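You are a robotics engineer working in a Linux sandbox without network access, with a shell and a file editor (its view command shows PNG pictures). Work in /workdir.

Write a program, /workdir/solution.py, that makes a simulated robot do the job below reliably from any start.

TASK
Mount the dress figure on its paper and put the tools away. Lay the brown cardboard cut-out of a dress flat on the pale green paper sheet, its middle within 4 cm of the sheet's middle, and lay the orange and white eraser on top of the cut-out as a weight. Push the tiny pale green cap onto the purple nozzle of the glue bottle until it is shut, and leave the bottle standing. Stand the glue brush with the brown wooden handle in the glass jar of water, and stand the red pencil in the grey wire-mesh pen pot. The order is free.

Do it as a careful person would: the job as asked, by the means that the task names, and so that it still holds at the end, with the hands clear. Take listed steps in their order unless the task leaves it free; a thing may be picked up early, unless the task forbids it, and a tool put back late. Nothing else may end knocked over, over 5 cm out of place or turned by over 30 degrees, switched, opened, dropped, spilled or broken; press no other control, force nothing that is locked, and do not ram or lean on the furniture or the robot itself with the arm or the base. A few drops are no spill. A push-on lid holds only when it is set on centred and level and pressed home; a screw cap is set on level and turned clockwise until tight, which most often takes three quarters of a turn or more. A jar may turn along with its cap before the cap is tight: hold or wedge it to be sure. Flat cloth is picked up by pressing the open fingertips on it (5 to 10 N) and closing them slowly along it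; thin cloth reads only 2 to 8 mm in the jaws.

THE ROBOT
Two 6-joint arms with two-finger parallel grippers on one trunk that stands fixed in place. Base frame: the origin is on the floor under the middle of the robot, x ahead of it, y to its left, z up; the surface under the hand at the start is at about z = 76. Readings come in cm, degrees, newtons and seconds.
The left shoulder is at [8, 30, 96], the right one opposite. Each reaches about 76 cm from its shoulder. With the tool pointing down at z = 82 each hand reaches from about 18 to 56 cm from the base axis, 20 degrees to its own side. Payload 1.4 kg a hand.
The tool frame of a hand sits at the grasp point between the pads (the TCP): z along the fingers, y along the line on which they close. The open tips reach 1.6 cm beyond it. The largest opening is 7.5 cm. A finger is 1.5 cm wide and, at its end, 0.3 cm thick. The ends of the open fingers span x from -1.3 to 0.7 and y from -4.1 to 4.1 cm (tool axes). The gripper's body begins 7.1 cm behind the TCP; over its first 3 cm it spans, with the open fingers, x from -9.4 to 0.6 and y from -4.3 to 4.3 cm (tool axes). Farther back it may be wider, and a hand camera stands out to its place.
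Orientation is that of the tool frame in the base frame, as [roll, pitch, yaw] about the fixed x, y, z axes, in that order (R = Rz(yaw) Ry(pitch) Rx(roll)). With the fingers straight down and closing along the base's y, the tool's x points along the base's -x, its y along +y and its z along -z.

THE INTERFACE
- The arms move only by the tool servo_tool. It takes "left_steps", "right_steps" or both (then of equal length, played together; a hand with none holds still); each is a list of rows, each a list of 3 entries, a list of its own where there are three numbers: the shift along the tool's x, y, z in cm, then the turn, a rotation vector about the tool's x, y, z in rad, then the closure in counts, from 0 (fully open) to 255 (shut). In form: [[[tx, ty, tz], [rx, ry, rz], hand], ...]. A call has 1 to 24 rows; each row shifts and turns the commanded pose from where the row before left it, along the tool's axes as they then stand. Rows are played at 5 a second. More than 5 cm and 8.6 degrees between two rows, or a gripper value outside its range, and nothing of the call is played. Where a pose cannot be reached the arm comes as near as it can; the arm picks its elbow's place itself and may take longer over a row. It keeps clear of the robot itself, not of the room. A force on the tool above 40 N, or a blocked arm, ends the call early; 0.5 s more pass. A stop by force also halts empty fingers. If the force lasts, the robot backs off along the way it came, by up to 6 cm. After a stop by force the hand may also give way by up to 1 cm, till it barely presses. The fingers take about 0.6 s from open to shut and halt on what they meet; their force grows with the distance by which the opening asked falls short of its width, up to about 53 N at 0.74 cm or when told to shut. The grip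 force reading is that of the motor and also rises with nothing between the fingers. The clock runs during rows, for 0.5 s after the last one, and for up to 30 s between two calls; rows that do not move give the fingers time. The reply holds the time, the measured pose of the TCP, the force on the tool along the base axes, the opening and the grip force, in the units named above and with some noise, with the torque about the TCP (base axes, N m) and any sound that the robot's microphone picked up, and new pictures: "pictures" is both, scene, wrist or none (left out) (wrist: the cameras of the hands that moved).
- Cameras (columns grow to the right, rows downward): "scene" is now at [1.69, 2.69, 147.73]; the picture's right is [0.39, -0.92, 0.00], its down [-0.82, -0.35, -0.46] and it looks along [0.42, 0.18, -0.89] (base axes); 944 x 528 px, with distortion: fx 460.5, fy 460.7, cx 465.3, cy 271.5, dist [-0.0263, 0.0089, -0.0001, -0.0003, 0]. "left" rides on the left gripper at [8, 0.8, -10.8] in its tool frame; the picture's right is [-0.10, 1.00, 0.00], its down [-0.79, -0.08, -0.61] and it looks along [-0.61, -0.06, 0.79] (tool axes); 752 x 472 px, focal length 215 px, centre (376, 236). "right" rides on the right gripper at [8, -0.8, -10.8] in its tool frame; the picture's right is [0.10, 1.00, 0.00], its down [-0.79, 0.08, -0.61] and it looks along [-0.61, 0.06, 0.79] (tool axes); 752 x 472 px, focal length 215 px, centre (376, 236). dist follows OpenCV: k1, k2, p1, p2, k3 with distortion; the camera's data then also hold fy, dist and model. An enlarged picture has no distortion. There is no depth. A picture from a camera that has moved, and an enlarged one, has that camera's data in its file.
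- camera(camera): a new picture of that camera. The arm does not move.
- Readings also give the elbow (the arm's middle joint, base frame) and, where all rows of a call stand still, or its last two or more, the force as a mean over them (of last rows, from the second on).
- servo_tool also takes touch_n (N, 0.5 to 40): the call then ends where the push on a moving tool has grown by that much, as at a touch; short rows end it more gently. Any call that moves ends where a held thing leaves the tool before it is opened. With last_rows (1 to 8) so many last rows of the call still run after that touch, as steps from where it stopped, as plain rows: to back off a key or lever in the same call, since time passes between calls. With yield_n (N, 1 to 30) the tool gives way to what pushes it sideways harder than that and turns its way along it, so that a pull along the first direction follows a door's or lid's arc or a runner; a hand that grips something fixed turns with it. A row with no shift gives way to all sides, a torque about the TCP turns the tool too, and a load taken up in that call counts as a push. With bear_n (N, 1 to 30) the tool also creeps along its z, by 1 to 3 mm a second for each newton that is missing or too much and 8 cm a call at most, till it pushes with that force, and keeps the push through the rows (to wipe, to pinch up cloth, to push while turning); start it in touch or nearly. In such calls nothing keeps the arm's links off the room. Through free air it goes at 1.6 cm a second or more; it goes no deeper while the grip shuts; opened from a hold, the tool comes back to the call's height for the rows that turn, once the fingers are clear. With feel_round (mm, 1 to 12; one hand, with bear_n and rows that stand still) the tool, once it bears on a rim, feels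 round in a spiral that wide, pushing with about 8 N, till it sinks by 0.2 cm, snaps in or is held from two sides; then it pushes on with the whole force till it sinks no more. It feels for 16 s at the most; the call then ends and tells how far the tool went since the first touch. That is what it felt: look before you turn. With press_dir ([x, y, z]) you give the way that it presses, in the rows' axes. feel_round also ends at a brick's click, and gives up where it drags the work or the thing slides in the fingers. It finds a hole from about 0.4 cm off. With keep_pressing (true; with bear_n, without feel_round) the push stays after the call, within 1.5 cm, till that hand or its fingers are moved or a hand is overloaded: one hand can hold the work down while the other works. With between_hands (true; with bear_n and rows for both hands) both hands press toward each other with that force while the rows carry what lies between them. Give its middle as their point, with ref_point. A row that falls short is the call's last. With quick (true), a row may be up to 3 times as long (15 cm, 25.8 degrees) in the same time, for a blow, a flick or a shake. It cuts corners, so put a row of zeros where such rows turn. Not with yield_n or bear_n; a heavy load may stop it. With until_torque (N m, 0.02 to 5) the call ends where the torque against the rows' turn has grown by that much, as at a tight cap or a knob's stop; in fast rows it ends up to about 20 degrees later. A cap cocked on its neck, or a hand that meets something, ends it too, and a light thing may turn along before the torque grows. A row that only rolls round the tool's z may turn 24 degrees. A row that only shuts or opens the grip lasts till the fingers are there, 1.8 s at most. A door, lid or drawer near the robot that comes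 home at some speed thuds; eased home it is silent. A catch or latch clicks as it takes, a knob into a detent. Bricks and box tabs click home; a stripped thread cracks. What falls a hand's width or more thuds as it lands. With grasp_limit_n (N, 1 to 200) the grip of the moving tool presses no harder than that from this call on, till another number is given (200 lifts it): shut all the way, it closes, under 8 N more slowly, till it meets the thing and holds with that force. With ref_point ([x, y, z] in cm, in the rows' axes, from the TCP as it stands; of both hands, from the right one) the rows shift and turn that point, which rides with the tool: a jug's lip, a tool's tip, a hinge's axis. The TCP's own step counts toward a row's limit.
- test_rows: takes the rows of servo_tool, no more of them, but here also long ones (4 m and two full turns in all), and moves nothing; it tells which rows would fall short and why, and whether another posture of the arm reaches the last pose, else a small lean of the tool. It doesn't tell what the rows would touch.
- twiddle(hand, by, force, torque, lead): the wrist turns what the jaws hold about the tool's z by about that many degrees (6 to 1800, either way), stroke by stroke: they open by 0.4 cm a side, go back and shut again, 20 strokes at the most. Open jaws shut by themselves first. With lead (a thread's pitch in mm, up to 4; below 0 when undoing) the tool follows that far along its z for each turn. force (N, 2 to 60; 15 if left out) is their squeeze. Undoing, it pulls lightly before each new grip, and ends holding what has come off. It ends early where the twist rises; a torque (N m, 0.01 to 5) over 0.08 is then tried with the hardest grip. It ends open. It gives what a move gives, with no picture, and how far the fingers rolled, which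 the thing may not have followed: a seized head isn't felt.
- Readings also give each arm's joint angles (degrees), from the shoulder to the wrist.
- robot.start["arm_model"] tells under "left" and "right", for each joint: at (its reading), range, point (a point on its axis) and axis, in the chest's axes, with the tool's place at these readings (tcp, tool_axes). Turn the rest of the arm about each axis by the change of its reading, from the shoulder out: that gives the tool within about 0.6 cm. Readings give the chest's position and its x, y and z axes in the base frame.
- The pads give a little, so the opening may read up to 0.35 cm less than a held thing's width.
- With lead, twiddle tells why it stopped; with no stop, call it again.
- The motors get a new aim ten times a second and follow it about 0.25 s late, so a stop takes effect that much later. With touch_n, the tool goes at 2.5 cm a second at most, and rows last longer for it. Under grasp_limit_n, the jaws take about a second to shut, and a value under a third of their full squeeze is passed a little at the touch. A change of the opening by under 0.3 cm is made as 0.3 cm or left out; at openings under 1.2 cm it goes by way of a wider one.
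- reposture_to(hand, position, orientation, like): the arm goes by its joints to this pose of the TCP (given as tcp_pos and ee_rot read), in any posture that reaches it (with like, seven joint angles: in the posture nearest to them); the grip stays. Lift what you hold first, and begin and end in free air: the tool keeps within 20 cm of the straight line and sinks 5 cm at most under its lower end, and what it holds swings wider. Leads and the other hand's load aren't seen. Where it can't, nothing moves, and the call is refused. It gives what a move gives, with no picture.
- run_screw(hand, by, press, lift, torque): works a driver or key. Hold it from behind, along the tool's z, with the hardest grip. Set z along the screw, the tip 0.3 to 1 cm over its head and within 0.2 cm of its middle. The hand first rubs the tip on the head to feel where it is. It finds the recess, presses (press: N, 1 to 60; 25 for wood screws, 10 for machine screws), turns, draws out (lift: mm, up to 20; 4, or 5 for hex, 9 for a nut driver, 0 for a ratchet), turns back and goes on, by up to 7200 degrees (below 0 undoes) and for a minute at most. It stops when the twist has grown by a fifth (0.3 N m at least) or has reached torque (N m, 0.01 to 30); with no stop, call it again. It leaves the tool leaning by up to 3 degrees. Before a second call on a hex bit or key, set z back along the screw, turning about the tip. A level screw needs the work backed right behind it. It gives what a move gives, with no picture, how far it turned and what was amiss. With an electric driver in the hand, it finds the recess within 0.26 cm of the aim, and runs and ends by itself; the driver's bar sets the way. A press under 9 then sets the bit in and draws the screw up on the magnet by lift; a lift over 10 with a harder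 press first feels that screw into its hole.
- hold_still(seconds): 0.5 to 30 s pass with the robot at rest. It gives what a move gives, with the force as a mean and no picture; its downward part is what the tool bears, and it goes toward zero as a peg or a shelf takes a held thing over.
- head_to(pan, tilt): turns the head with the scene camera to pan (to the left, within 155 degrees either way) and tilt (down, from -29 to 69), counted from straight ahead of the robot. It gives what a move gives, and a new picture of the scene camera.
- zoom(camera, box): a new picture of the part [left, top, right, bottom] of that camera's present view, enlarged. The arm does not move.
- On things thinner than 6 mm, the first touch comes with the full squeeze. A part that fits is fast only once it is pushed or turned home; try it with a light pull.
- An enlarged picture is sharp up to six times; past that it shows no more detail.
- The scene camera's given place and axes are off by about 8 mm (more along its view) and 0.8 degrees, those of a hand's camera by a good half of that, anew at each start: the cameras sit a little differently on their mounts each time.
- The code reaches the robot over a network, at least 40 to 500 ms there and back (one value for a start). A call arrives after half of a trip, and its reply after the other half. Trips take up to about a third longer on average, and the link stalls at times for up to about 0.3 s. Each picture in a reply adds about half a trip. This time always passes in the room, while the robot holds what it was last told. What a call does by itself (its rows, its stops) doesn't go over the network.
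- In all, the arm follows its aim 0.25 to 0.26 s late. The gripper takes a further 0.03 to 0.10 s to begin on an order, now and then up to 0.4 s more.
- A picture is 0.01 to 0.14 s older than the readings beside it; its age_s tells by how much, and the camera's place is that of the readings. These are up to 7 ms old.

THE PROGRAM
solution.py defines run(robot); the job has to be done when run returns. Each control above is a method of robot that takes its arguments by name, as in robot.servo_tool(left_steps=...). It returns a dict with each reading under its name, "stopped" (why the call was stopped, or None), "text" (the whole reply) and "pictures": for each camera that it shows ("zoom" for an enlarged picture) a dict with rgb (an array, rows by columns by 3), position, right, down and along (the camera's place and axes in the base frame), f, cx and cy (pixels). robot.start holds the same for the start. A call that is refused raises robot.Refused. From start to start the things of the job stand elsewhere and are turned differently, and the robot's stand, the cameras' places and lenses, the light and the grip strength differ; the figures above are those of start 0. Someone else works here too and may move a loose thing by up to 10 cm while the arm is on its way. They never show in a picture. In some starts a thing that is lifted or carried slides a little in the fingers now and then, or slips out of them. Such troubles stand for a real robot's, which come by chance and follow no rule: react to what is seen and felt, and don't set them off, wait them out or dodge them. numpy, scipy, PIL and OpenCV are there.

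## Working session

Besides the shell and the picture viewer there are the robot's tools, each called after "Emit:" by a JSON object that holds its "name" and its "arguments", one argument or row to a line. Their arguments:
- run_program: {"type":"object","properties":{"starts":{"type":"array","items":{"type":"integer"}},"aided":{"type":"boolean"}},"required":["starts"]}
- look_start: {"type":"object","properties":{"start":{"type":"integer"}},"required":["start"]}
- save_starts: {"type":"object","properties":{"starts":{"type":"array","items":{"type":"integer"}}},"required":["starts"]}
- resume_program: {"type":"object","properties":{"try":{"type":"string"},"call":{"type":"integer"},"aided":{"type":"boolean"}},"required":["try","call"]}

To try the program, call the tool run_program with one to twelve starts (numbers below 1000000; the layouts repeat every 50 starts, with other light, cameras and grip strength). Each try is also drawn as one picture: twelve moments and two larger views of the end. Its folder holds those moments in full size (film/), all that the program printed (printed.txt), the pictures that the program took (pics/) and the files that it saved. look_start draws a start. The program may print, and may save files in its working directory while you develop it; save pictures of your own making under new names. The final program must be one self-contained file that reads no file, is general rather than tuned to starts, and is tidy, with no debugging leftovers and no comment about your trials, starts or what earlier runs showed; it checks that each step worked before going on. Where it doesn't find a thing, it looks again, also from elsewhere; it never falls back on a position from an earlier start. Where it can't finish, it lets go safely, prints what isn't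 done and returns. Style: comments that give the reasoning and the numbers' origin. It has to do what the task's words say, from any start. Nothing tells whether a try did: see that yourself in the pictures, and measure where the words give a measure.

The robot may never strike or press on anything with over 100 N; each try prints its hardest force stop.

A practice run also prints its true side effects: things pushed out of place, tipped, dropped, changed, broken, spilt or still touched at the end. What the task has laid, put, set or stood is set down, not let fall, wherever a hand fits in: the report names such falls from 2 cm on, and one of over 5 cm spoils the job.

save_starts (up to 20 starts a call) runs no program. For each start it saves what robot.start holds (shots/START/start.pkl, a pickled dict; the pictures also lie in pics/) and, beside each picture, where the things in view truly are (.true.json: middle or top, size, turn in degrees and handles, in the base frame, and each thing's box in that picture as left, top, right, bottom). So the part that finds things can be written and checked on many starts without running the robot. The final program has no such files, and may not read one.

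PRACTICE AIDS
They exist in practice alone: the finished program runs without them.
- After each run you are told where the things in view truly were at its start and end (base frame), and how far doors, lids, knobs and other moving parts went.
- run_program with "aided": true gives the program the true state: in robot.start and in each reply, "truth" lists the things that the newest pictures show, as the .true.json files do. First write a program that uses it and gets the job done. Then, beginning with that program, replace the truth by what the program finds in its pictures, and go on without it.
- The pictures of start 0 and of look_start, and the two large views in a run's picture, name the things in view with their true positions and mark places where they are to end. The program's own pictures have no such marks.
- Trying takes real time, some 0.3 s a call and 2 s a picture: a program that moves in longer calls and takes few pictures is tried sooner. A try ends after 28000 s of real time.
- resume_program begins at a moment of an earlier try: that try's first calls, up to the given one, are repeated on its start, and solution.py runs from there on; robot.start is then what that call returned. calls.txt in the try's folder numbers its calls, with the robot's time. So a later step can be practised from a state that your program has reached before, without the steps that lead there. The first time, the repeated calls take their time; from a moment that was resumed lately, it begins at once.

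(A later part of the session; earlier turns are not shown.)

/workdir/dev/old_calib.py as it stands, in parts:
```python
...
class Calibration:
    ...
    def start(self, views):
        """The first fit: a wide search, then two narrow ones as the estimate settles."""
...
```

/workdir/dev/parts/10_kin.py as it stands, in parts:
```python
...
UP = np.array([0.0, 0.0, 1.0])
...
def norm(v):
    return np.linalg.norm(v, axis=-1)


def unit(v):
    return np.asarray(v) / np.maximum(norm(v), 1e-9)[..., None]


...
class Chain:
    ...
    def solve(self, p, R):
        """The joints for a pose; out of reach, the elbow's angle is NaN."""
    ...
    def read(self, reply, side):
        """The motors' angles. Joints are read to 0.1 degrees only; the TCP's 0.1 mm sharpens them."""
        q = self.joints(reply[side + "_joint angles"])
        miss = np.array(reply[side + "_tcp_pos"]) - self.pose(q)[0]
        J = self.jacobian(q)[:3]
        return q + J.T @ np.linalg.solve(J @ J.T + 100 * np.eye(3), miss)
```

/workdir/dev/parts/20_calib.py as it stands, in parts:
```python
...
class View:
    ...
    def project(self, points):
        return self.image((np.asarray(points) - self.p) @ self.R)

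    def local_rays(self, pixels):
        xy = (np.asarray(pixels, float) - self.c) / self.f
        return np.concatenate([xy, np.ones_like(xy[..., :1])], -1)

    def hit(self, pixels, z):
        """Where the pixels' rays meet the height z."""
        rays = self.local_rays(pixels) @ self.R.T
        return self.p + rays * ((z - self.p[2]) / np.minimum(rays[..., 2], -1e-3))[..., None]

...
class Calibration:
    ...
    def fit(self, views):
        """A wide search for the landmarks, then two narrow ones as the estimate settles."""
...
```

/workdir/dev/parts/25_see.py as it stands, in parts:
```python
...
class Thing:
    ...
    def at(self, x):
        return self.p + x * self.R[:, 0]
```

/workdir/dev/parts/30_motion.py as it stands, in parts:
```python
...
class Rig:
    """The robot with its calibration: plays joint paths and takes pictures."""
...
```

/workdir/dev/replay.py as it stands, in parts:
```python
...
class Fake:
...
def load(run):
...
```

```bash
cd /workdir; cat dev/parts/28_body.py dev/parts/30_motion.py dev/parts/35_plan.py; cat dev/t_plan.py dev/rec.py dev/replay.py
```

```text
# ---------------------------------------------------------------- keeping clear

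def hand_spheres(width):
    """Rows of centre and radius, in tool axes, that fill the hand at an opening.

    A finger is a plate that widens from 1.4 cm at its tip to 10 cm at the palm, and thickens
    from 0.3 to 2.4 cm. Behind the palm come the motor, and the camera on its boom.
    """
    spheres = []
    for z, r, back, count in ((1.35, 0.25, -0.7, 2), (0, 0.4, -2.1, 3), (-1.6, 0.65, -3.6, 3),
                              (-3.3, 0.9, -5.2, 4), (-5.2, 1.2, -8.6, 4)):
        spheres += [(x, side * (width / 2 + r), z, r) for x in np.linspace(0.65 - r, back, count) for side in (-1, 1)]
    spheres += [(x, y, -7.3, 1.4) for x in np.linspace(-0.6, -8.4, 4) for y in (-3, 0, 3)]
    return np.array(spheres + [(-4.4, 0, -11, 3.2), (-4.4, 0, -14.5, 3.2), (1, 0, -12.2, 1.5),
                               (5, 0, -12.2, 1.5), (8.8, 0, -11.9, 2.8)])


def arm_spheres(chain, q):
    """Centres and radii along the arm, from the wrist's motor back to the upper arm."""
    shoulder, elbow, wrist, pivot, link, _ = chain.skeleton(q)
    centres = [pivot - 5 * link[..., 0], pivot - 8 * link[..., 0], pivot]
    centres += [wrist + (elbow - wrist) * t for t in (0, 0.2, 0.4, 0.6, 0.8, 1)]
    centres += [elbow + (shoulder - elbow) * t for t in (0.25, 0.5)]
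    return np.stack(centres, -2), np.array([3.5, 3.5, 3.5, 4.5, 4, 4, 4, 4.5, 5.5, 4.5, 4.5])


def load_spheres(shape, hold):
    """Spheres, in tool axes, that fill a thing held at the pose `hold` in the tool's frame."""
    p, R = hold
    bulk = shape.bulk or [(-shape.reach, shape.reach, 1.0)]
    return np.array([[*(p + x * R[:, 0]), r] for low, high, r in bulk
                     for x in np.linspace(low + r, high - r, 2 + int((high - low) / 3))])


class Space:
    """The room for an arm at one opening and with one load, among the given things."""

    FLOOR = TABLE + 15.0                # travel above this passes over the bottle, the tallest thing
    # The robot's plate, with the arms' bases on it: its corner nearest the table.
    PLATE = np.array([16.5, 42.0, 85.0])

    def __init__(self, arm, things, width, load=np.zeros((0, 4))):
        self.arm, self.chain = arm, arm.chain
        self.hand, self.loaded = np.vstack([hand_spheres(width), load]), len(load)
        self.cylinders = [(thing.at((low + high) / 2), thing.R[:, 0], (high - low) / 2, r)
                          for thing in things if thing.p is not None for low, high, r in thing.shape.bulk]

    def gaps(self, q):
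        """For each posture: the least gap to anything, and the height of the hand's lowest point."""
        p, R = self.chain.pose(q)
        hand = p[..., None, :] + self.hand[:, :3] @ inverse(R)
        links, link_radii = arm_spheres(self.chain, q)
        points, radii = np.concatenate([hand, links], -2), np.r_[self.hand[:, 3], link_radii]
        beyond = np.stack([points[..., 0], np.abs(points[..., 1]), -points[..., 2]], -1) - self.PLATE * [1, 1, -1]
        gap = norm(np.maximum(beyond, 0)) + np.minimum(beyond.max(-1), 0)
        gap[..., -4:] = 99              # the elbow and upper arm stand on the plate
        for middle, axis, half, radius in self.cylinders:
            along = (points - middle) @ axis
            out = np.stack([np.abs(along) - half, norm(points - middle - along[..., None] * axis) - radius], -1)
            gap = np.minimum(gap, norm(np.maximum(out, 0)) + np.minimum(out.max(-1), 0))
        # The fingers' ends and the load may meet the table; the hand may not meet its own arm.
        height = points[..., 2] - TABLE
        raised = np.r_[self.hand[:len(self.hand) - self.loaded, 2] < -3, [False] * self.loaded, link_radii > 0]
        gap = np.minimum(gap, np.where(raised, height, 99)) - radii
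        free = (self.hand[:, 2] > -6) | (self.hand[:, 0] > 4)
        own = norm(hand[..., free, None, :] - links[..., None, 4:, :]) - self.hand[free, 3, None] - link_radii[4:]
        return np.minimum(gap.min(-1), own.min((-1, -2))), (points[..., 2] - radii).min(-1)

    def slack(self, q):
        """Degrees to the nearest joint limit; the arm follows badly within 14 of a straight elbow."""
        low = np.maximum(self.chain.low, [-9, -9, rad(14) - self.chain.bend, -9, -9, -9])
        motors = q - self.arm.offset
        return np.nan_to_num(np.degrees(np.minimum(motors - low, self.chain.high - motors)).min(-1), nan=-99)

    def strain(self, q):
        """A cost for each posture: it grows near limits and obstacles, and is infinite at them."""
        slack = self.slack(q)
        cost, usable = np.full(slack.shape, np.inf), slack > 2
        gap = self.gaps(q[usable])[0]
        cost[usable] = np.where(gap > 0.5, 2 * ramp(slack[usable], 14, 2) ** 2 + 3 * ramp(gap, 3, 0.5) ** 2, np.inf)
        return cost

    def line(self, p, R, goal):
        """Joint waypoints for a straight move of the TCP."""
        q = self.chain.solve(np.linspace(p, goal, 2 + int(norm(goal - p) / 1.5))[1:], R)
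        if self.slack(q).min() < -1:
            raise Trouble("the arm cannot reach along its way")
        return q

    def route(self, start, goal):
        """Joint waypoints that keep clear and do their travel above the floor level.

        The shortest way is sought in a graph of both ends, raised copies of them and a few high postures.
        """
        nodes = [start, goal]
        for q in (start, goal):
            p, R = self.chain.pose(q)
            inward = unit((self.chain.base - p) * [1, 1, 0])
            nodes += [self.chain.solve(p + side + up * UP, R) for up in (0, 5, 10, 15, 22)
                      for side in (0 * UP, 4 * inward, 10 * inward, [5, 0, 0], [11, 0, 0])][1:]
            nodes += [np.r_[q[0], rad([shoulder, 70, 60]), share * q[4:]] for shoulder in (5, 25) for share in (0, 1)]
        nodes = np.array(nodes)
        nodes = np.vstack([nodes[:2], nodes[2:][np.isfinite(self.strain(nodes[2:]))]])
        # An end that is tight or low already must not bar every way from it.
        gaps, lowest = self.gaps(nodes[:2])
        needed, ground = min(1.0, gaps.min() - 0.2), min(TABLE + 2.0, lowest.min() - 0.3)
        first, second = np.triu_indices(len(nodes), 1)
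        q = np.linspace(nodes[first], nodes[second], 7)
        gap, low = self.gaps(q)
        steps = np.diff(self.chain.pose(q)[0], axis=0)
        turning = np.abs(q[1] - q[0]).max(-1)
        danger = 6 * ramp(low, self.FLOOR, self.FLOOR - 8) + 6 * ramp(gap, 4, 0.5) ** 2
        lengths = (norm(steps) + 10 * turning + (danger[1:] + danger[:-1]) / 2 * (norm(steps[..., :2]) + 10 * turning))
        graph = np.zeros((len(nodes),) * 2)
        graph[first, second] = np.where((gap.min(0) > needed) & (low.min(0) > ground), 3 + lengths.sum(0), 0)
        while True:
            before = dijkstra(graph, directed=False, indices=1, return_predecessors=True)[1]
            if before[0] < 0:
                raise Trouble("there is no clear way")
            way = [0]
            while way[-1] != 1:
                way.append(before[way[-1]])
            gap, low = self.gaps(np.linspace(nodes[way[:-1]], nodes[way[1:]], 40))
            blocked = np.flatnonzero((gap.min(0) <= needed) | (low.min(0) <= ground))
            if len(blocked) == 0:
                return nodes[way[1:]]
            for k in blocked:
                graph[way[k], way[k + 1]] = graph[way[k + 1], way[k]] = 0


# ---------------------------------------------------------------- moving the arms

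class Arm:
    """One arm's state. `motors` are its readings; `q` and `pose` are corrected by the calibration."""

    # A joint stays put till its command leads it by about this much (friction against a soft servo).
    PLAY = rad([0.25, 0.65, 0.4, 0.2, 0.3, 0.25])

    def __init__(self, rig, side):
        start = rig.robot.start
        self.rig, self.side = rig, side
        self.nominal = Chain(start, side)                           # as the robot reckons
        self.chain, self.offset = Chain(start, side), np.zeros(6)   # as calibrated
        self.motors = self.nominal.read(start, side)
        p, R = self.nominal.pose(self.motors)
        eye, axes = camera_pose(start["pictures"][side])
        self.mount = R.T @ (eye - p), R.T @ axes
        self.lead = np.zeros(6)         # by how much the command leads the motors
        self.grip = 0

    @property
    def q(self):
        return self.motors + self.offset

    @property
    def pose(self):
        return self.chain.pose(self.q)

    def reading(self, name):
        return np.array(self.rig.reply[f"{self.side}_{name}"])

    def rows(self, path, pace):
        """Rows through the joint waypoints, eased in and out; also the command's whole change.

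        At pace 1 a row is 4 cm or 7 degrees (the limits are 5 cm and 8.6 degrees). Each joint's
        command is put ahead by its play, in the direction in which it is to move.
        """
        path = np.vstack([self.motors, np.reshape(path, (-1, 6)) - self.offset])
        dense = np.vstack([path[:1]] + [np.linspace(a, b, 13)[1:] for a, b in zip(path, path[1:])])
        p, R = self.chain.pose(dense)
        turns = np.maximum(norm(rotvec(inverse(R[:-1]) @ R[1:])), np.abs(np.diff(dense, axis=0)).max(1))
        length = np.r_[0, np.cumsum(np.maximum(norm(np.diff(p, axis=0)) / 4, turns / rad(7)) / pace + 1e-9)]
        shares = np.ones(int(np.ceil(length[-1] + 1.5)) if length[-1] > 1 else 1)
        if len(shares) > 2:
            shares[[0, -1]] = 0.45, 0.3
        marks = np.r_[0, np.cumsum(shares)] / shares.sum() * length[-1]
        aims = np.column_stack([np.interp(marks, length, joint) for joint in dense.T])
        commands, lead = [self.motors + self.lead], self.lead
        for before, aim in zip(aims, aims[1:]):
            pull = np.clip(np.abs(aim - before) / rad(0.05), 0, 1)
            lead = np.clip(lead + pull * (self.PLAY * np.sign(aim - before) - lead), -self.PLAY, self.PLAY)
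            commands.append(aim + lead)
        p, R = self.chain.pose(np.array(commands))
        shifts, turns = apply(inverse(R[:-1]), np.diff(p, axis=0)), rotvec(inverse(R[:-1]) @ R[1:])
        return [[s.tolist(), t.tolist(), self.grip] for s, t in zip(shifts, turns)], commands[-1]

    def still(self, count):
        return [[[0, 0, 0], [0, 0, 0], self.grip]] * count


class Rig:
    """The robot with its calibration: plays joint paths and takes pictures."""

    def __init__(self, robot):
        self.robot, self.reply = robot, robot.start
        self.arms = [Arm(self, "left"), Arm(self, "right")]
        self.calibration = Calibration(self.arms)

    def note(self, reply, commands=()):
        """Takes in a reply's readings; `commands` are where the moved arms were told to be."""
        self.reply, commands = reply, dict(commands)
        for arm in self.arms:
            command = commands.get(arm, arm.motors + arm.lead)
            arm.motors = arm.nominal.read(reply, arm.side)
            arm.lead = command - arm.motors

    def play(self, paths, pace=1.0, rest=0, pressing=False, pictures=None, **options):
        """Moves the arms in `paths` together. Returns False if the robot cut the move short.

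        In free air a command leads by the play at most, so what is beyond that is forgotten;
        in a press it is kept, so that the next move takes the load off first.
        """
        made = {arm: arm.rows(path, pace) for arm, path in paths.items()}
        count = max(len(rows) for rows, _ in made.values()) + rest
        rows = {arm: rows + arm.still(count - len(rows)) for arm, (rows, _) in made.items()}
        for part in np.array_split(np.arange(count), -(-count // 24)):
            reply = self.robot.servo_tool(
                **{arm.side + "_steps": rows[arm][part[0]:part[-1] + 1] for arm in paths}, **options,
                **({"pictures": pictures} if pictures and part[-1] == count - 1 else {}))
            whole = not reply["stopped"] and "out of reach" not in reply["text"]
            if not whole:
                break
        self.note(reply, {arm: command for arm, (_, command) in made.items()})
        for arm in paths:
            if not whole:               # the robot has put its command back to where the arm is
                arm.lead = np.zeros(6)
            elif not pressing:
                arm.lead = np.clip(arm.lead, -arm.PLAY, arm.PLAY)
        return whole

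    def scene_view(self, picture):
        given = camera_pose(picture)
        return View(picture, lambda view: self.calibration.scene_pose(given))

    def hand_view(self, arm, picture):
        return View(picture, lambda view: self.calibration.hand_camera_pose(arm, view.motors + view.sag), arm)


# ---------------------------------------------------------------- choosing grasps and places

class Poses:
    """A stack of poses with a cost for each."""

    def __init__(self, p, R, cost):
        self.p, self.R, self.cost = np.reshape(p, (-1, 3)), np.reshape(R, (-1, 3, 3)), np.reshape(cost, -1)


def pinches(thing, stations, yaws, tilts, rolls, height, lowest):
    """Tool poses whose pads pass through a point of the thing, with the tips `lowest` above the table.

    `stations` are (x along the thing, cost). Tilt (degrees) is about the line of closing and is
    positive with the camera underneath; roll lifts one finger above the other.
    """
    k, yaw, tilt, roll = grid(range(len(stations)), rad(yaws), rad(tilts), rad(rolls))
    x, cost = np.array(stations, float)[k.astype(int)].T
    R = turn(2, yaw + np.arctan2(-thing.R[0, 1], thing.R[1, 1])) @ turn(0, roll) @ turn(1, -tilt) @ DOWN
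    # The flat tip, 1.6 cm beyond the TCP, is 1.4 cm wide: a tilt puts its corner lower.
    tip = TABLE + lowest + 0.68 * np.abs(R[:, 2, 0]) + 1.5 * np.abs(R[:, 2, 1])
    point = (thing.p + np.outer(x, thing.R[:, 0])) * [1, 1, 0] + (TABLE + height) * UP
    return point + R[..., 2] * ((tip - point[:, 2]) / R[:, 2, 2] - 1.6)[:, None], R, cost + (roll / rad(10)) ** 2, tilt


class Step:
    """One step of the job: how its thing is gripped and where it is to go."""

    TILTS = [-20, -10, 0, 10, 20, 30, 40, 48]       # beyond these the hand's body meets the table
    YAWS = rad(np.arange(0, 360, 10))

    def __init__(self, thing, target):
        self.thing, self.target = thing, target

    def others(self, things):
        return [thing for thing in things if thing is not self.thing]

    def meets(self, middle):
        """Whether the hand is meant to come right up to the obstacle with this middle."""
        return False


class MountFigure(Step):
    text = "lay the cut-out on the sheet"
    opening, widths, squeeze, rise, touches = 5.6, (1.9, 4.2), 12, 4.0, True

    def grasps(self):
        """Across the waist, whose notch centres the figure in the jaws."""
        p, R, cost, tilt = pinches(self.thing, [(2.95, 0)], [0, 180], self.TILTS, [0], 0.15, 0.0)
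        return Poses(p, R, cost + (tilt / rad(25)) ** 2)

    def places(self):
        """The sheet's middle, or up to 2.4 cm off it where the arm needs that."""
        yaw, off, way = grid(self.YAWS, [0, 1.2, 2.4], rad([-45, 0, 45]))
        p = self.target.p + off[:, None] * heading(way) + 0.05 * UP
        return Poses(p, turn(2, yaw), (off / 1.5) ** 2)


class WeighDown(Step):
    text = "lay the eraser on the cut-out"
    opening, widths, squeeze, rise, touches = 5.0, (0.7, 2.7), 15, 4.0, False

    def grasps(self):
        p, R, cost, tilt = pinches(self.thing, [(0, 0)], [0, 180], self.TILTS + [55, 60], [-20, -10, 0, 10, 20], 0.7, 0.2)
        return Poses(p, R, cost + (tilt / rad(30)) ** 2)

    def places(self):
        """On the skirt, the figure's broadest part, and best along the figure."""
        yaw, x = grid(self.YAWS, [-0.9, -2.0, 0.2])
        p = self.target.p + np.outer(x, self.target.R[:, 0]) + 0.9 * UP
        return Poses(p, turn(2, yaw) @ self.target.R, 0.7 * np.sin(yaw) ** 2 + 0.5 * np.abs(x + 0.9))


class CapBottle(Step):
    text = "push the cap onto the bottle"
    opening, widths, squeeze, rise, touches = 3.6, (0.6, 1.7), 30, 3.5, False
    SEAT = 10.7                         # the height of the shut cap's rim

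    def meets(self, middle):
        return norm(middle - self.target.at(11)) < 2

    def grasps(self):
        p, R, cost, tilt = pinches(self.thing, [(0, 0)], np.arange(0, 360, 10), [-10, 0, 15, 30], [0], 1.3, 0.8)
        return Poses(p, R, cost + (tilt / rad(12)) ** 2)

    def places(self):
        return Poses(np.tile(self.target.at(self.SEAT), (len(self.YAWS), 1)), turn(2, self.YAWS) @ UPRIGHT, 0 * self.YAWS)


class StandIn(Step):
    """Stands a stick in a vessel, its +x end down (the brush's bristles)."""

    opening, widths, squeeze, touches = 3.2, (0.25, 1.3), 40, True

    def __init__(self, thing, target):
        super().__init__(thing, target)
        self.text = f"stand the {thing.name} in the {target.name}"
        self.depth = target.shape.bulk[0][1]
        self.rise = self.depth + 1.5
        self.ends = [0, np.pi] if thing.name == "pencil" else [0]

    def grasps(self):
        """So far up the stick that the fingers stay above the rim."""
        stations = [(-3.5, 0.3), (-5, 0), (-6.5, 0.5)]
        stations += [(-x, cost) for x, cost in stations if len(self.ends) > 1]
        p, R, cost, tilt = pinches(self.thing, stations, [0, 180], self.TILTS, [0], self.thing.shape.level, 0.0)
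        return Poses(p, R, cost + (tilt / rad(60)) ** 2)

    def places(self):
        """The lower end just above the bottom; a lean keeps the shaft and that end equally far from the wall."""
        yaw, lean, side, flip = grid(self.YAWS, rad([-18, 0, 10, 18]), rad([-15, 0, 15]), self.ends)
        down = turn(2, yaw) @ turn(0, side) @ turn(1, np.pi / 2 - lean)
        axis = down[..., 0]
        foot = self.target.p + 1.0 * UP - axis * [1, 1, 0] / axis[:, 2:] * (self.depth - 1) / 2
        slant = np.arccos(-axis[:, 2])
        return Poses(foot - self.thing.shape.bulk[0][1] * axis, down @ turn(2, flip), ((slant - rad(15)) / rad(15)) ** 2)


def held_at(tool_p, tool_R, p, R):
    """The pose (p, R) in the frame of the tool."""
    return apply(inverse(tool_R), p - tool_p), inverse(tool_R) @ R


def best_pose(space, poses, rise, tries=None):
    """The cheapest of the tool's poses that is clear, as is the pose `rise` above it: (cost, index)."""
    low, high = (space.chain.solve(poses.p + up * UP, poses.R) for up in (0, rise))
    cost = np.where(np.minimum(space.slack(low), space.slack(high)) > 2, poses.cost, np.inf)
    usable = np.isfinite(cost)
    cost[usable] += space.strain(low[usable]) + 0.5 * space.strain(high[usable])
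    return cost


def releases(step, arm, things, hold, places):
    """The tool's poses for the thing's places, costed for this arm and this hold."""
    R = places.R @ hold[1].T
    tools = Poses(places.p - R @ hold[0], R, places.cost + (1 + R[:, 2, 2]) ** 2)
    space = Space(arm, step.others(things), step.opening - 1.5)
    space.cylinders = [c for c in space.cylinders if not step.meets(c[0])]
    tools.cost = best_pose(space, tools, step.rise)
    return tools


def plan(step, arms, things, places):
    """The cheapest way to do a step with one hold: (cost, arm, the tool's p and R at the grasp)."""
    thing, grasps, best = step.thing, step.grasps(), (np.inf, None, None, None)
    for arm in arms:
        costs = best_pose(Space(arm, step.others(things), step.opening), grasps, 4.0)
        for k in np.argsort(costs):
            if costs[k] >= best[0] - 0.1:
                break
            hold = held_at(grasps.p[k], grasps.R[k], thing.p, thing.R)
            cost = costs[k] + releases(step, arm, things, hold, places).cost.min()
            if cost < best[0]:
                best = cost, arm, grasps.p[k], grasps.R[k]
    return best
exec(open('/workdir/dev/replay.py').read())
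sys.path.insert(0,'/workdir/dev');from lay import truth
NAME={'sheet':'green paper sheet','cut-out':'cardboard dress cut-out','eraser':'eraser','pencil':'pencil','brush':'glue brush','cap':'glue bottle cap','bottle':'glue bottle','jar':'brush water jar','pot':'pen pot'}
def world(s):
    T=truth(s)[0];W={}
    for n in NAME:
        t=T.get(NAME[n]);w=Thing(n)
        if t is None: W[n]=w;continue
        y=rad(t.get('yaw',0)+(90 if n=='cut-out' else 0));c=np.array(t['centre'],float)
        if n=='sheet': c=np.mean(t['corners'],0)
        w.p=np.r_[(c+heading(np.array(y))*{'eraser':-1.15,'pencil':.4}.get(n,0))[:2],76+w.shape.level];w.R=turn(2,y)@w.shape.rest;W[n]=w
    return W
if __name__=='__main__':
  for s in ([int(a) for a in sys.argv[1:]] or range(50)):
    rig=Rig(Fake(pickle.load(open(f'/workdir/shots/{s}/start.pkl','rb'))));W=world(s);things=list(W.values());o=[];t=time.time()
    for st in (MountFigure(W['cut-out'],W['sheet']),WeighDown(W['eraser'],W['cut-out']),CapBottle(W['cap'],W['bottle']),StandIn(W['pencil'],W['pot']),StandIn(W['brush'],W['jar'])):
        if st.thing.p is None or st.target.p is None: o.append('?');continue
        pl=st.places();c,arm,p,R=plan(st,rig.arms,things,pl)
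        if arm is None:
            g=st.grasps();d=[]
            for a in rig.arms:
                sp=Space(a,st.others(things),st.opening);q=a.chain.solve(g.p,g.R);ok=sp.slack(q)>2
                d.append(f"{a.side[0]}:ik{ok.sum()} gap{sp.gaps(q[ok])[0].max() if ok.any() else 0:.1f} ok{np.isfinite(best_pose(sp,g,4.)).sum()}")
            o.append(f"{st.thing.name[:3]} NONE {st.thing.p[:2]} yaw{np.degrees(np.arctan2(st.thing.R[1,0],st.thing.R[0,0])):.0f} -> {st.target.p[:2]} {d}");continue
        rel=releases(st,arm,things,held_at(p,R,st.thing.p,st.thing.R),pl);k=rel.cost.argmin()
        o.append(f"{st.thing.name[:3]} {arm.side[0]} {c:.1f} t{np.degrees(np.arcsin(-R[2,0])):.0f}>{np.degrees(np.arccos(-rel.R[k,2,2])):.0f}")
        st.thing.p,st.thing.R=pl.p[k],pl.R[k]
    o=[x for x in o if 'NONE' in x or '?' in x or float(x.split()[2])>4 or len(sys.argv)>1]
    if o: print(s,' | '.join(o))
import pickle
class Rec:
    def __init__(s,r): s.r=r;s.start=r.start;s.log=[('start',{},r.start)];s.Refused=r.Refused
    def __getattr__(s,n):
        def f(**k):
            o=getattr(s.r,n)(**k);s.log.append((n,k,o));return o
        return f
import glob,pickle,json,time,sys
for f in sorted(glob.glob('/workdir/dev/parts/*.py')): exec(compile(open(f).read(),f,'exec'))
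np.set_printoptions(suppress=True,precision=2,linewidth=200)
class Fake:
    def __init__(s,start): s.start=start
def load(run):
    log=pickle.load(open(f'/workdir/runs/{run}/log.pkl','rb'))
    rig=Rig(Fake(log[0][2]));hand=[];zooms=[];tiles=[];scene=None
    for n,k,r in log[1:]:
        if 'left_tcp_pos' in r: rig.note(r)
        P=r.get('pictures',{})
        for a in rig.arms:
            if a.side in P: hand.append(rig.hand_view(a,P[a.side]))
            if n=='zoom' and k['camera']==a.side: zooms.append(rig.hand_view(a,P['zoom']))
        if 'scene' in P: scene=rig.scene_view(P['scene']);given=camera_pose(P['scene'])
        if n=='zoom' and k['camera']=='scene': tiles.append(rig.scene_view(P['zoom']))
    rig.calibration.set_reference(scene,given)
    return rig,scene,hand,zooms,tiles
```

```bash
cd /workdir; ls runs/009_start79 runs/009_start79/film | head -40; cat dev/lay.py; cat dev/e4.py; cat dev/mont.py; python3 dev/t_plan.py
```

```text
runs/009_start79:
calls.txt
film
film.png
log.pkl
pics
printed.txt
solution.py

runs/009_start79/film:
00_0s.png
01_8s.png
02_8s.png
03_16s.png
04_16s.png
05_23s.png
06_23s.png
07_28s.png
08_28s.png
09_30s.png
10_30s.png
11_31s.png
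import json,glob,pickle,os,sys
names=['cardboard dress cut-out','green paper sheet','eraser','glue bottle','glue bottle cap','glue brush','brush water jar','pencil','pen pot']
def truth(s):
    out={};oth=[]
    for c in ['scene','left','right']:
        for t in json.load(open(f'/workdir/shots/{s}/pics/000_{c}.true.json'))['things']:
            if t['name'] in names: out.setdefault(t['name'],t)
            elif not any(o['centre']==t['centre'] for o in oth): oth.append(t)
    return out,oth
if __name__=='__main__':
  for s in range(20):
    o,oth=truth(s)
    st=pickle.load(open(f'/workdir/shots/{s}/start.pkl','rb'))
    print(s,st['head pan, tilt'],st['chest position'],' | '.join(f"{n.split()[-1][:4]} {o[n]['centre'][0]:.0f},{o[n]['centre'][1]:.0f},{o[n].get('yaw',0):.0f}" if n in o else n+' ?' for n in names), o['eraser']['foot_top_z'][0])

import pickle
class Rec:
    def __init__(s,r): s.r=r;s.start=r.start;s.log=[('start',{},r.start)];s.Refused=r.Refused
    def __getattr__(s,n):
        def f(**k):
            o=getattr(s.r,n)(**k);s.log.append((n,k,o));return o
        return f
def tool(az,tilt,swing,roll): return turn(2,rad(az))@turn(1,np.pi-rad(tilt))@turn(0,rad(swing))@turn(2,rad(roll))
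SURVEY=[[35,5,100,62,40,30],[-15,8,108,80,-35,50],[32,-5,112,64,20,-85],[5,25,85,25,-30,-40],[-5,50,30,80,5,-70]]
EXTRA=[[-20,35,75,70,-65,90],[-20,35,75,70,-65,20],[0,55,25,85,0,0],[20,40,70,70,65,-90],[20,40,70,70,65,-20],[10,55,40,84,40,-60],[10,10,112,10,0,-100]]
PARK=[-75,18,81,81,0,0]
def run(robot):
    np.set_printoptions(suppress=True,precision=2,linewidth=200)
    robot=Rec(robot);rig=Rig(robot);L,R=rig.arms
    def both(q,**k): return rig.play({R:[q],L:[q*[-1,1,1,1,-1,-1]]},rest=1,**k)
    ok=[both(rad([0,24,78,76,0,0]))]
    for p in SURVEY+(EXTRA if 'truth' in robot.start else []):
        ok.append(both(rad(p),pictures='wrist'))
    ok.append(both(rad(PARK)))
    robot.head_to(pan=0,tilt=58)
    for box in ([157,100,472,276],[472,100,787,276],[157,250,472,426],[472,250,787,426]): robot.zoom(camera='scene',box=box)
    if 'truth' in robot.start:
      both(rad([0,32,72,76,0,0]))
      Z=[[0,0,0],[0,0,0],0]
      for arm in rig.arms:
        c=arm.motors.copy();out=[]
        for d in [3]+[-0.25]*10+[0.25]*10:
            p0,R0=arm.chain.pose(c);c=c+rad(d)*np.array([1,1,-1,1,1,1]);p1,R1=arm.chain.pose(c)
            r=robot.servo_tool(**{arm.side+'_steps':[[(R0.T@(p1-p0)).tolist(),rotvec(R0.T@R1).tolist(),0]]})
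            out.append(np.degrees(c-arm.chain.read(r,arm.side))*[1,1,-1,1,1,1])
        out=np.array(out);print('half width',(out[-1]-out[10])/2,'step',out[1:8,1],out[1:8,3])
    print(ok)
    pickle.dump(robot.log,open('log.pkl','wb'))
import cv2,numpy as np,sys
def mont(ims,cols,scale=1.0,labels=None):
    ims=[cv2.resize(i,None,fx=scale,fy=scale,interpolation=cv2.INTER_AREA if scale<1 else cv2.INTER_CUBIC) for i in ims]
    h=max(i.shape[0] for i in ims);w=max(i.shape[1] for i in ims)
    rows=(len(ims)+cols-1)//cols
    out=np.zeros((rows*h,cols*w,3),np.uint8)
    for k,i in enumerate(ims):
        i=i.copy()
        if i.ndim==2: i=cv2.cvtColor(i,cv2.COLOR_GRAY2BGR)
        if labels: cv2.putText(i,str(labels[k]),(3,14),cv2.FONT_HERSHEY_SIMPLEX,0.5,(0,255,255),1)
        out[k//cols*h:k//cols*h+i.shape[0],k%cols*w:k%cols*w+i.shape[1]]=i
    return out
if __name__=='__main__':
    out=sys.argv[1];cols=int(sys.argv[2]);sc=float(sys.argv[3])
    cv2.imwrite(out,mont([cv2.imread(f) for f in sys.argv[4:]],cols,sc,[f[-28:] for f in sys.argv[4:]]))
0 era NONE [65.62  1.06] yaw81 -> [34.  -6.9] ['l:ik0 gap0.0 ok0', 'r:ik5 gap-2.6 ok0']
3 cut r 7.4 t30>30 | bru NONE [22.4 19.8] yaw12 -> [58.6 -0.2] ['l:ik34 gap-4.0 ok0', 'r:ik29 gap-5.7 ok0']
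4 era r 5.0 t19>28 | bru NONE [25.7 36.2] yaw-54 -> [41.1  4.8] ['l:ik38 gap2.1 ok0', 'r:ik0 gap0.0 ok0']
5 pen NONE [32.2  19.24] yaw-9 -> [65.8  8.9] ['l:ik44 gap2.9 ok6', 'r:ik18 gap0.4 ok0']
6 era r 7.9 t-9>22
7 era r 9.1 t-19>28
8 era r 5.2 t28>36
9 bru NONE [23.6 21.4] yaw95 -> [56.2  1.9] ['l:ik29 gap-0.2 ok0', 'r:ik16 gap-1.8 ok0']
10 cut r 4.7 t-20>20
15 era r 4.7 t-0>20 | bru NONE [32.7 43.8] yaw-12 -> [65.2 -1.9] ['l:ik26 gap3.2 ok8', 'r:ik0 gap0.0 ok0']
16 bru NONE [22.9 20.9] yaw42 -> [57.9 -0.8] ['l:ik37 gap-1.8 ok0', 'r:ik16 gap-5.7 ok0']
18 era r 6.2 t-19>28 | bru NONE [45.8 22.2] yaw-1 -> [ 56.1 -13.5] ['l:ik24 gap4.1 ok17', 'r:ik0 gap0.0 ok0']
19 era NONE [ 76.31 -18.87] yaw111 -> [ 39.  -11.9] ['l:ik0 gap0.0 ok0', 'r:ik0 gap0.0 ok0']
22 era r 6.0 t19>28
23 pen r 4.9 t20>92
27 cut NONE [ 30.3 -36.3] yaw-128 -> [ 15.62 -25.4 ] ['l:ik0 gap0.0 ok0', 'r:ik13 gap3.1 ok2'] | bru NONE [45.4  6.5] yaw-63 -> [ 46.5 -38.7] ['l:ik22 gap4.1 ok19', 'r:ik13 gap3.8 ok6']
28 era r 4.4 t20>22
29 cut NONE [ 21.9 -42.9] yaw-57 -> [ 12.1  -21.85] ['l:ik0 gap0.0 ok0', 'r:ik6 gap2.2 ok1']
30 cap l 6.3 t30>30 | bru NONE [30.7 28.3] yaw-28 -> [53.4 -0.8] ['l:ik19 gap2.7 ok5', 'r:ik0 gap0.0 ok0']
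31 cap l 6.3 t30>30
33 era NONE [66.59 -7.66] yaw29 -> [ 34.  -11.9] ['l:ik0 gap0.0 ok0', 'r:ik20 gap-0.9 ok0']
34 era NONE [ 71.9  -19.67] yaw-80 -> [ 34.  -16.9] ['l:ik0 gap0.0 ok0', 'r:ik0 gap0.0 ok0']
38 era NONE [69.83 -5.27] yaw112 -> [ 34.  -11.9] ['l:ik1 gap-2.4 ok0', 'r:ik0 gap0.0 ok0']
41 cut r 4.9 t30>30
42 era NONE [70.98  2.65] yaw-89 -> [34.  -6.9] ['l:ik0 gap0.0 ok0', 'r:ik0 gap0.0 ok0']
43 era r 4.3 t-9>22
44 era r 4.3 t-9>22
45 cut r 5.5 t40>40 | era r 4.7 t19>28
46 cap l 6.3 t30>30
47 bru NONE [28.5 21.5] yaw46 -> [61.4 -7.8] ['l:ik39 gap2.3 ok3', 'r:ik14 gap-1.9 ok0']
48 pen NONE [30.29 26.33] yaw-43 -> [52.2 15.7] ['l:ik51 gap2.6 ok5', 'r:ik0 gap0.0 ok0']
49 bru NONE [29.4 36.3] yaw84 -> [48.1  7.1] ['l:ik40 gap2.2 ok3', 'r:ik5 gap-0.0 ok0']
```

View /workdir/runs/009_start79/film.png

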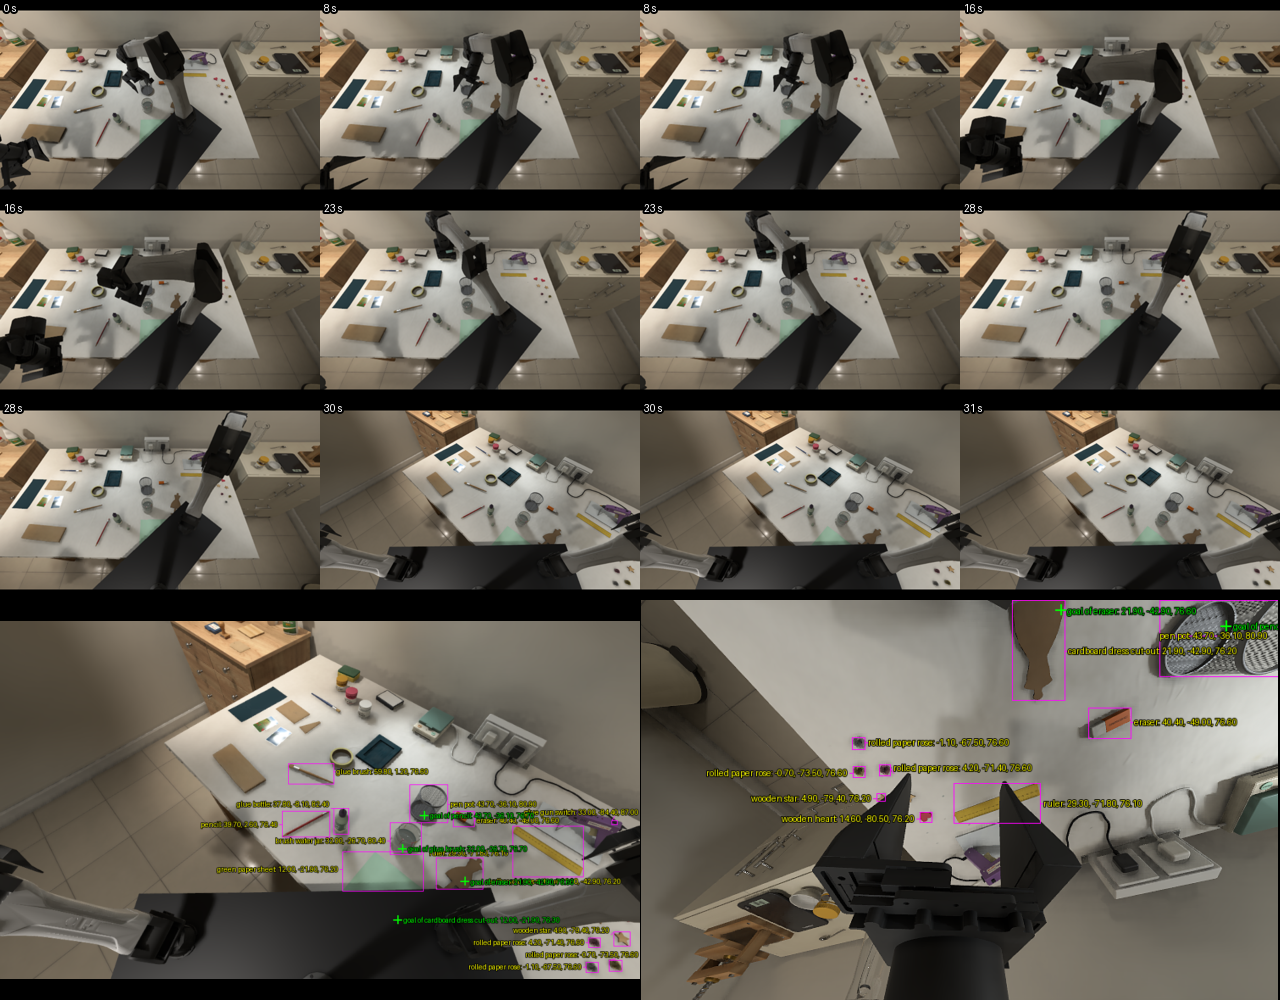

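```bash
cd /workdir; ls runs/009_start79/pics; python3 dev/mont.py /tmp/m.png 3 0.7 runs/009_start79/pics/*_right.png runs/009_start79/pics/*scene.png
```

```text
000_left.json
000_left.png
000_right.json
000_right.png
000_scene.json
000_scene.png
002_left.json
002_left.png
002_right.json
002_right.png
003_left.json
003_left.png
003_right.json
003_right.png
006_left.json
006_left.png
006_right.json
006_right.png
008_left.json
008_left.png
008_right.json
008_right.png
009_left.json
009_left.png
009_right.json
009_right.png
013_scene.json
013_scene.png
014_zoom.json
014_zoom.png
015_zoom.json
015_zoom.png
016_zoom.json
016_zoom.png
017_zoom.json
017_zoom.png
```

View /tmp/m.png

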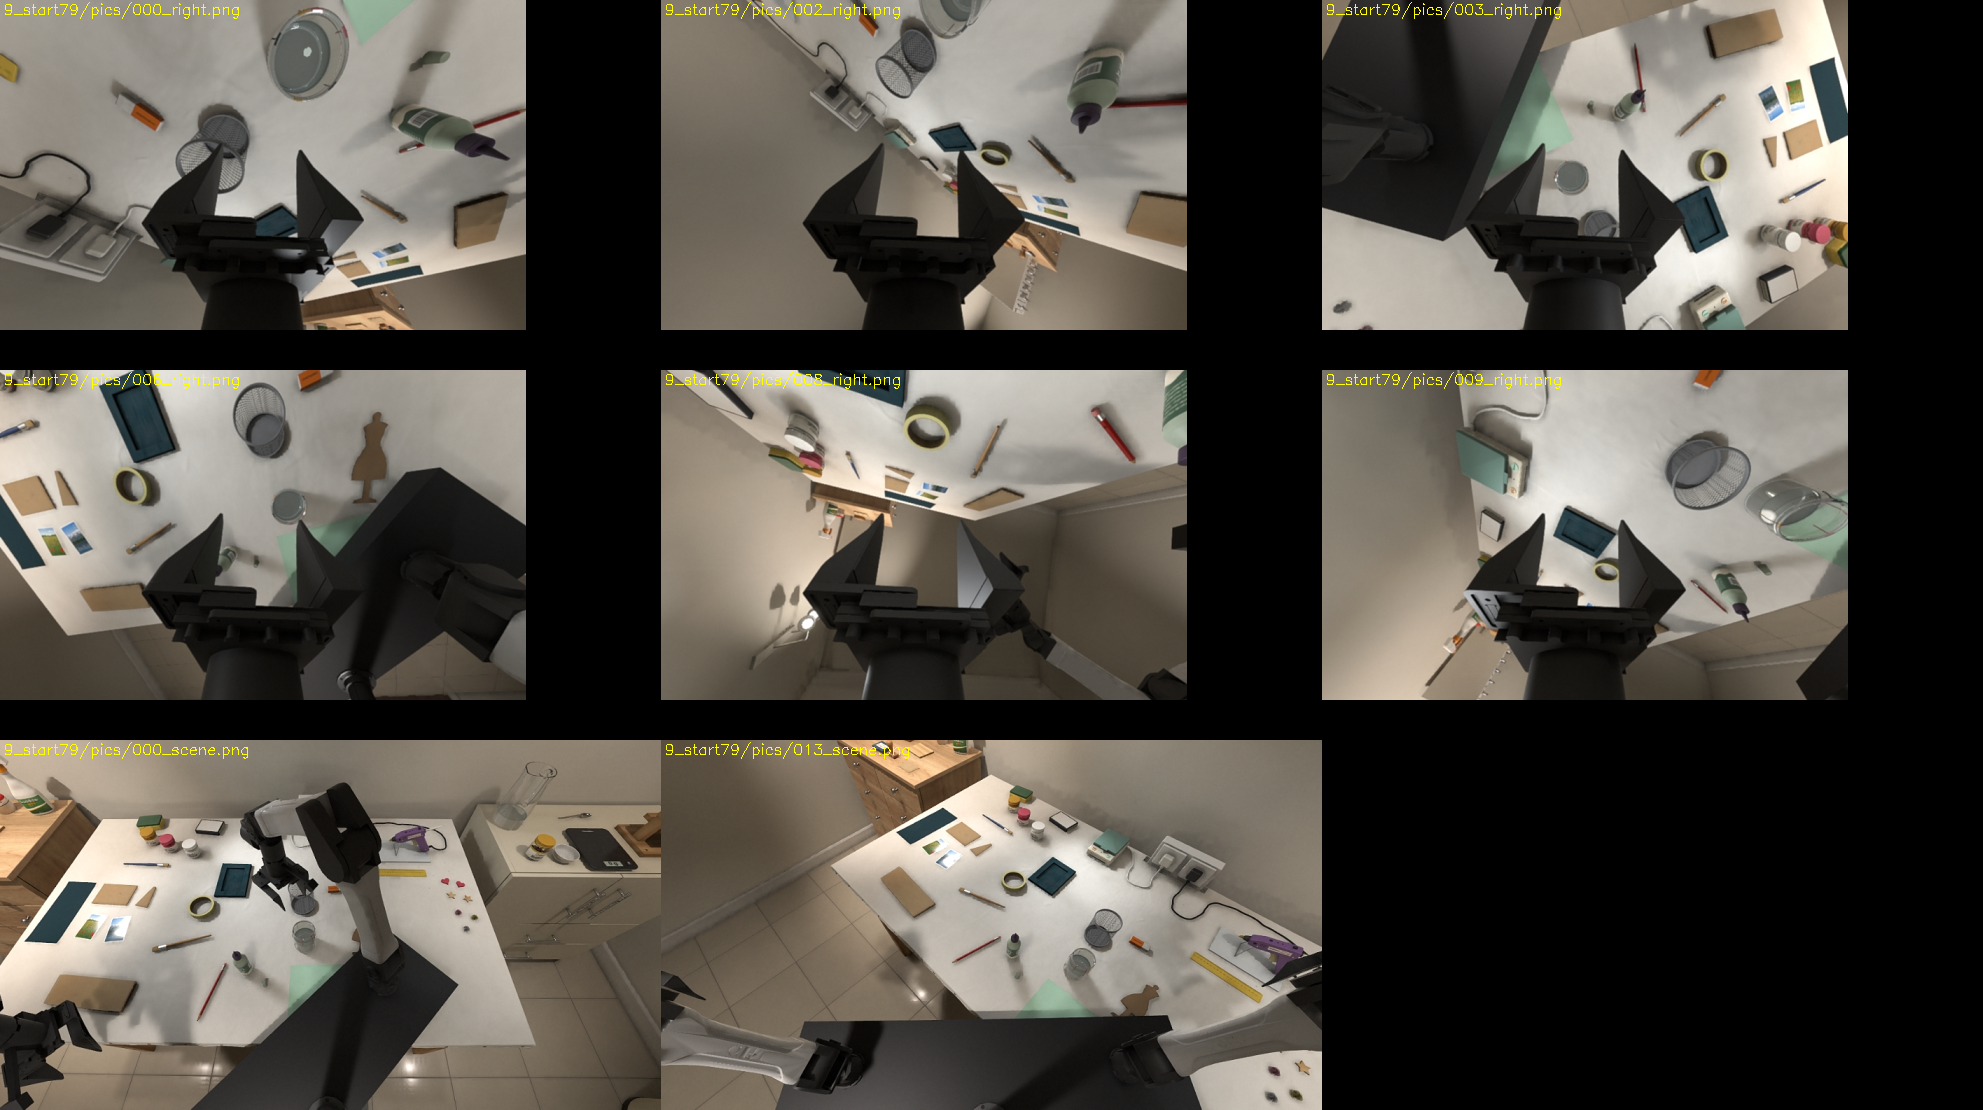

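```bash
cd /workdir; cat > /tmp/tri.py <<'E'
exec(open('/workdir/dev/replay.py').read())
rig,scene,hand,zooms,tiles=load('009_start79')
rig.calibration.fit(hand)
R=[v for v in hand if v.arm.side=='right']
def tri(obs):
    A=np.zeros((3,3));b=np.zeros(3)
    for v,px in obs:
        d=unit(v.R@v.local_rays(np.array(px,float)));M=np.eye(3)-np.outer(d,d);A+=M;b+=M@v.p
    x=np.linalg.solve(A,b);return x,[v.project(x)-px for v,px in obs]
print(tri([(R[1],(174,343)),(R[2],(628.6,140)),(scene,(725,393.5))]))
x=tri([(R[1],(174,343)),(R[2],(628.6,140)),(scene,(725,393.5))])[0]
for z in range(78,90): print(z,R[2].project([x[0],x[1],z]))
print(scene.hit(np.array([203,403.]),x[2]))
E
python3 /tmp/tri.py
```

```text
(array([ 15.5 , -42.87,  86.05]), [array([-0.03,  0.71]), array([-1.2 ,  1.05]), array([0.4 , 0.11])])
78 [569.72 148.46]
79 [575.24 147.75]
80 [581.13 147.  ]
81 [587.43 146.19]
82 [594.19 145.32]
83 [601.45 144.39]
84 [609.28 143.38]
85 [617.73 142.29]
86 [626.9  141.12]
87 [636.88 139.83]
88 [647.77 138.43]
89 [659.71 136.9 ]
[15.19 43.65 86.05]
```

```bash
cd /workdir
python3 - <<'E'
import re
f='dev/parts/28_body.py';s=open(f).read()
s=s.replace('''    # The robot's plate, with the arms' bases on it: its corner nearest the table.
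    PLATE = np.array([16.5, 42.0, 85.0])
''','''    # The robot's plate juts over the table: middle and half size. On it stand the mast and the arms' bases.
    PLATE = np.array([[0.0, 0.0, 83.0], [15.3, 43.2, 3.0]])
    POSTS = [(np.array([0.0, 0.0, 116.0]), UP, 30.0, 3.5), (np.array([6.0, 30.0, 92.0]), UP, 7.0, 5.5),
             (np.array([6.0, -30.0, 92.0]), UP, 7.0, 5.5)]
''')
s=s.replace('''        self.cylinders = [(thing.at((low + high) / 2), thing.R[:, 0], (high - low) / 2, r)
                          for thing in things if thing.p is not None for low, high, r in thing.shape.bulk]''','''        self.cylinders = self.POSTS + [(thing.at((low + high) / 2), thing.R[:, 0], (high - low) / 2, r)
                                       for thing in things if thing.p is not None for low, high, r in thing.shape.bulk]''')
s=s.replace('''        beyond = np.stack([points[..., 0], np.abs(points[..., 1]), -points[..., 2]], -1) - self.PLATE * [1, 1, -1]
        gap = norm(np.maximum(beyond, 0)) + np.minimum(beyond.max(-1), 0)
        gap[..., -4:] = 99              # the elbow and upper arm stand on the plate
''','''        gap = outside(np.abs(points - self.PLATE[0]) - self.PLATE[1])
''')
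s=s.replace('''            gap = np.minimum(gap, norm(np.maximum(out, 0)) + np.minimum(out.max(-1), 0))
''','''            gap = np.minimum(gap, outside(out))
''')
s=s.replace('''class Space:''','''def outside(beyond):
    """The signed distance to a box or cylinder, from the distances beyond each pair of its faces."""
    return norm(np.maximum(beyond, 0)) + np.minimum(beyond.max(-1), 0)


class Space:''')
s=s.replace("    centres += [elbow + (shoulder - elbow) * t for t in (0.25, 0.5)]\n","    centres += [elbow + (shoulder - elbow) * 0.25]\n").replace("4.5, 5.5, 4.5, 4.5])","4.5, 5.5, 4.5])")
open(f,'w').write(s)
E
python3 dev/t_plan.py; python3 - <<'E'
exec(open('/workdir/dev/replay.py').read())
rig=Rig(Fake(pickle.load(open(f'/workdir/shots/0/start.pkl','rb'))));c=rig.arms[1].chain
print(vars(c))
E
```

```text
0 era NONE [65.62  1.06] yaw81 -> [34.  -6.9] ['l:ik0 gap0.0 ok0', 'r:ik5 gap-2.6 ok0']
3 bru l 7.3 t-0>73
4 era r 4.7 t19>28
5 pen l 6.7 t30>102
6 era r 7.9 t-9>22
7 era r 9.1 t-19>28
8 era r 5.3 t28>36
15 era l 4.1 t39>41 | bru NONE [32.7 43.8] yaw-12 -> [65.2 -1.9] ['l:ik26 gap4.0 ok21', 'r:ik0 gap0.0 ok0']
16 bru l 6.9 t-0>73
18 era r 6.2 t-19>28
19 era NONE [ 76.31 -18.87] yaw111 -> [ 39.  -11.9] ['l:ik0 gap0.0 ok0', 'r:ik0 gap0.0 ok0']
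22 era r 6.0 t19>28
23 pen l 4.8 t20>92
27 era r 5.1 t-20>22 | bru NONE [45.4  6.5] yaw-63 -> [ 46.5 -38.7] ['l:ik22 gap4.1 ok19', 'r:ik13 gap3.8 ok6']
28 era r 4.1 t20>22
29 cut r 5.0 t-10>10 | era NONE [ 41.14 -48.12] yaw-130 -> [ 13.8  -20.15] ['l:ik0 gap0.0 ok0', 'r:ik77 gap3.3 ok36']
30 cap l 6.3 t30>30 | bru l 4.2 t-0>73
31 cap l 6.3 t30>30
33 era NONE [66.59 -7.66] yaw29 -> [ 34.  -11.9] ['l:ik0 gap0.0 ok0', 'r:ik20 gap-0.9 ok0']
34 era NONE [ 71.9  -19.67] yaw-80 -> [ 34.  -16.9] ['l:ik0 gap0.0 ok0', 'r:ik0 gap0.0 ok0']
38 era NONE [69.83 -5.27] yaw112 -> [ 34.  -11.9] ['l:ik1 gap-2.4 ok0', 'r:ik0 gap0.0 ok0']
42 era NONE [70.98  2.65] yaw-89 -> [34.  -6.9] ['l:ik0 gap0.0 ok0', 'r:ik0 gap0.0 ok0']
43 era r 4.3 t-9>22
44 era r 4.3 t-9>22
45 era r 4.7 t19>28
46 cap l 6.3 t30>30
{'sign': array([1., 1., 1., 1., 1., 1.]), 'low': array([-2.58, -1.54,  0.03, -1.54, -1.54, -2.06]), 'high': array([3.02, 2.06, 3.05, 1.54, 1.54, 2.06]), 'base': array([  6.02, -30.01,  96.01]), 'lead': np.float64(2.0), 'upper': np.float64(26.399071953385032), 'fore': np.float64(25.22522150546948), 'bend': np.float64(-0.2405185485124337), 'link': np.float64(7.405401382408445), 'tool': array([ 4.4 , -0.  , 16.63])}
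```

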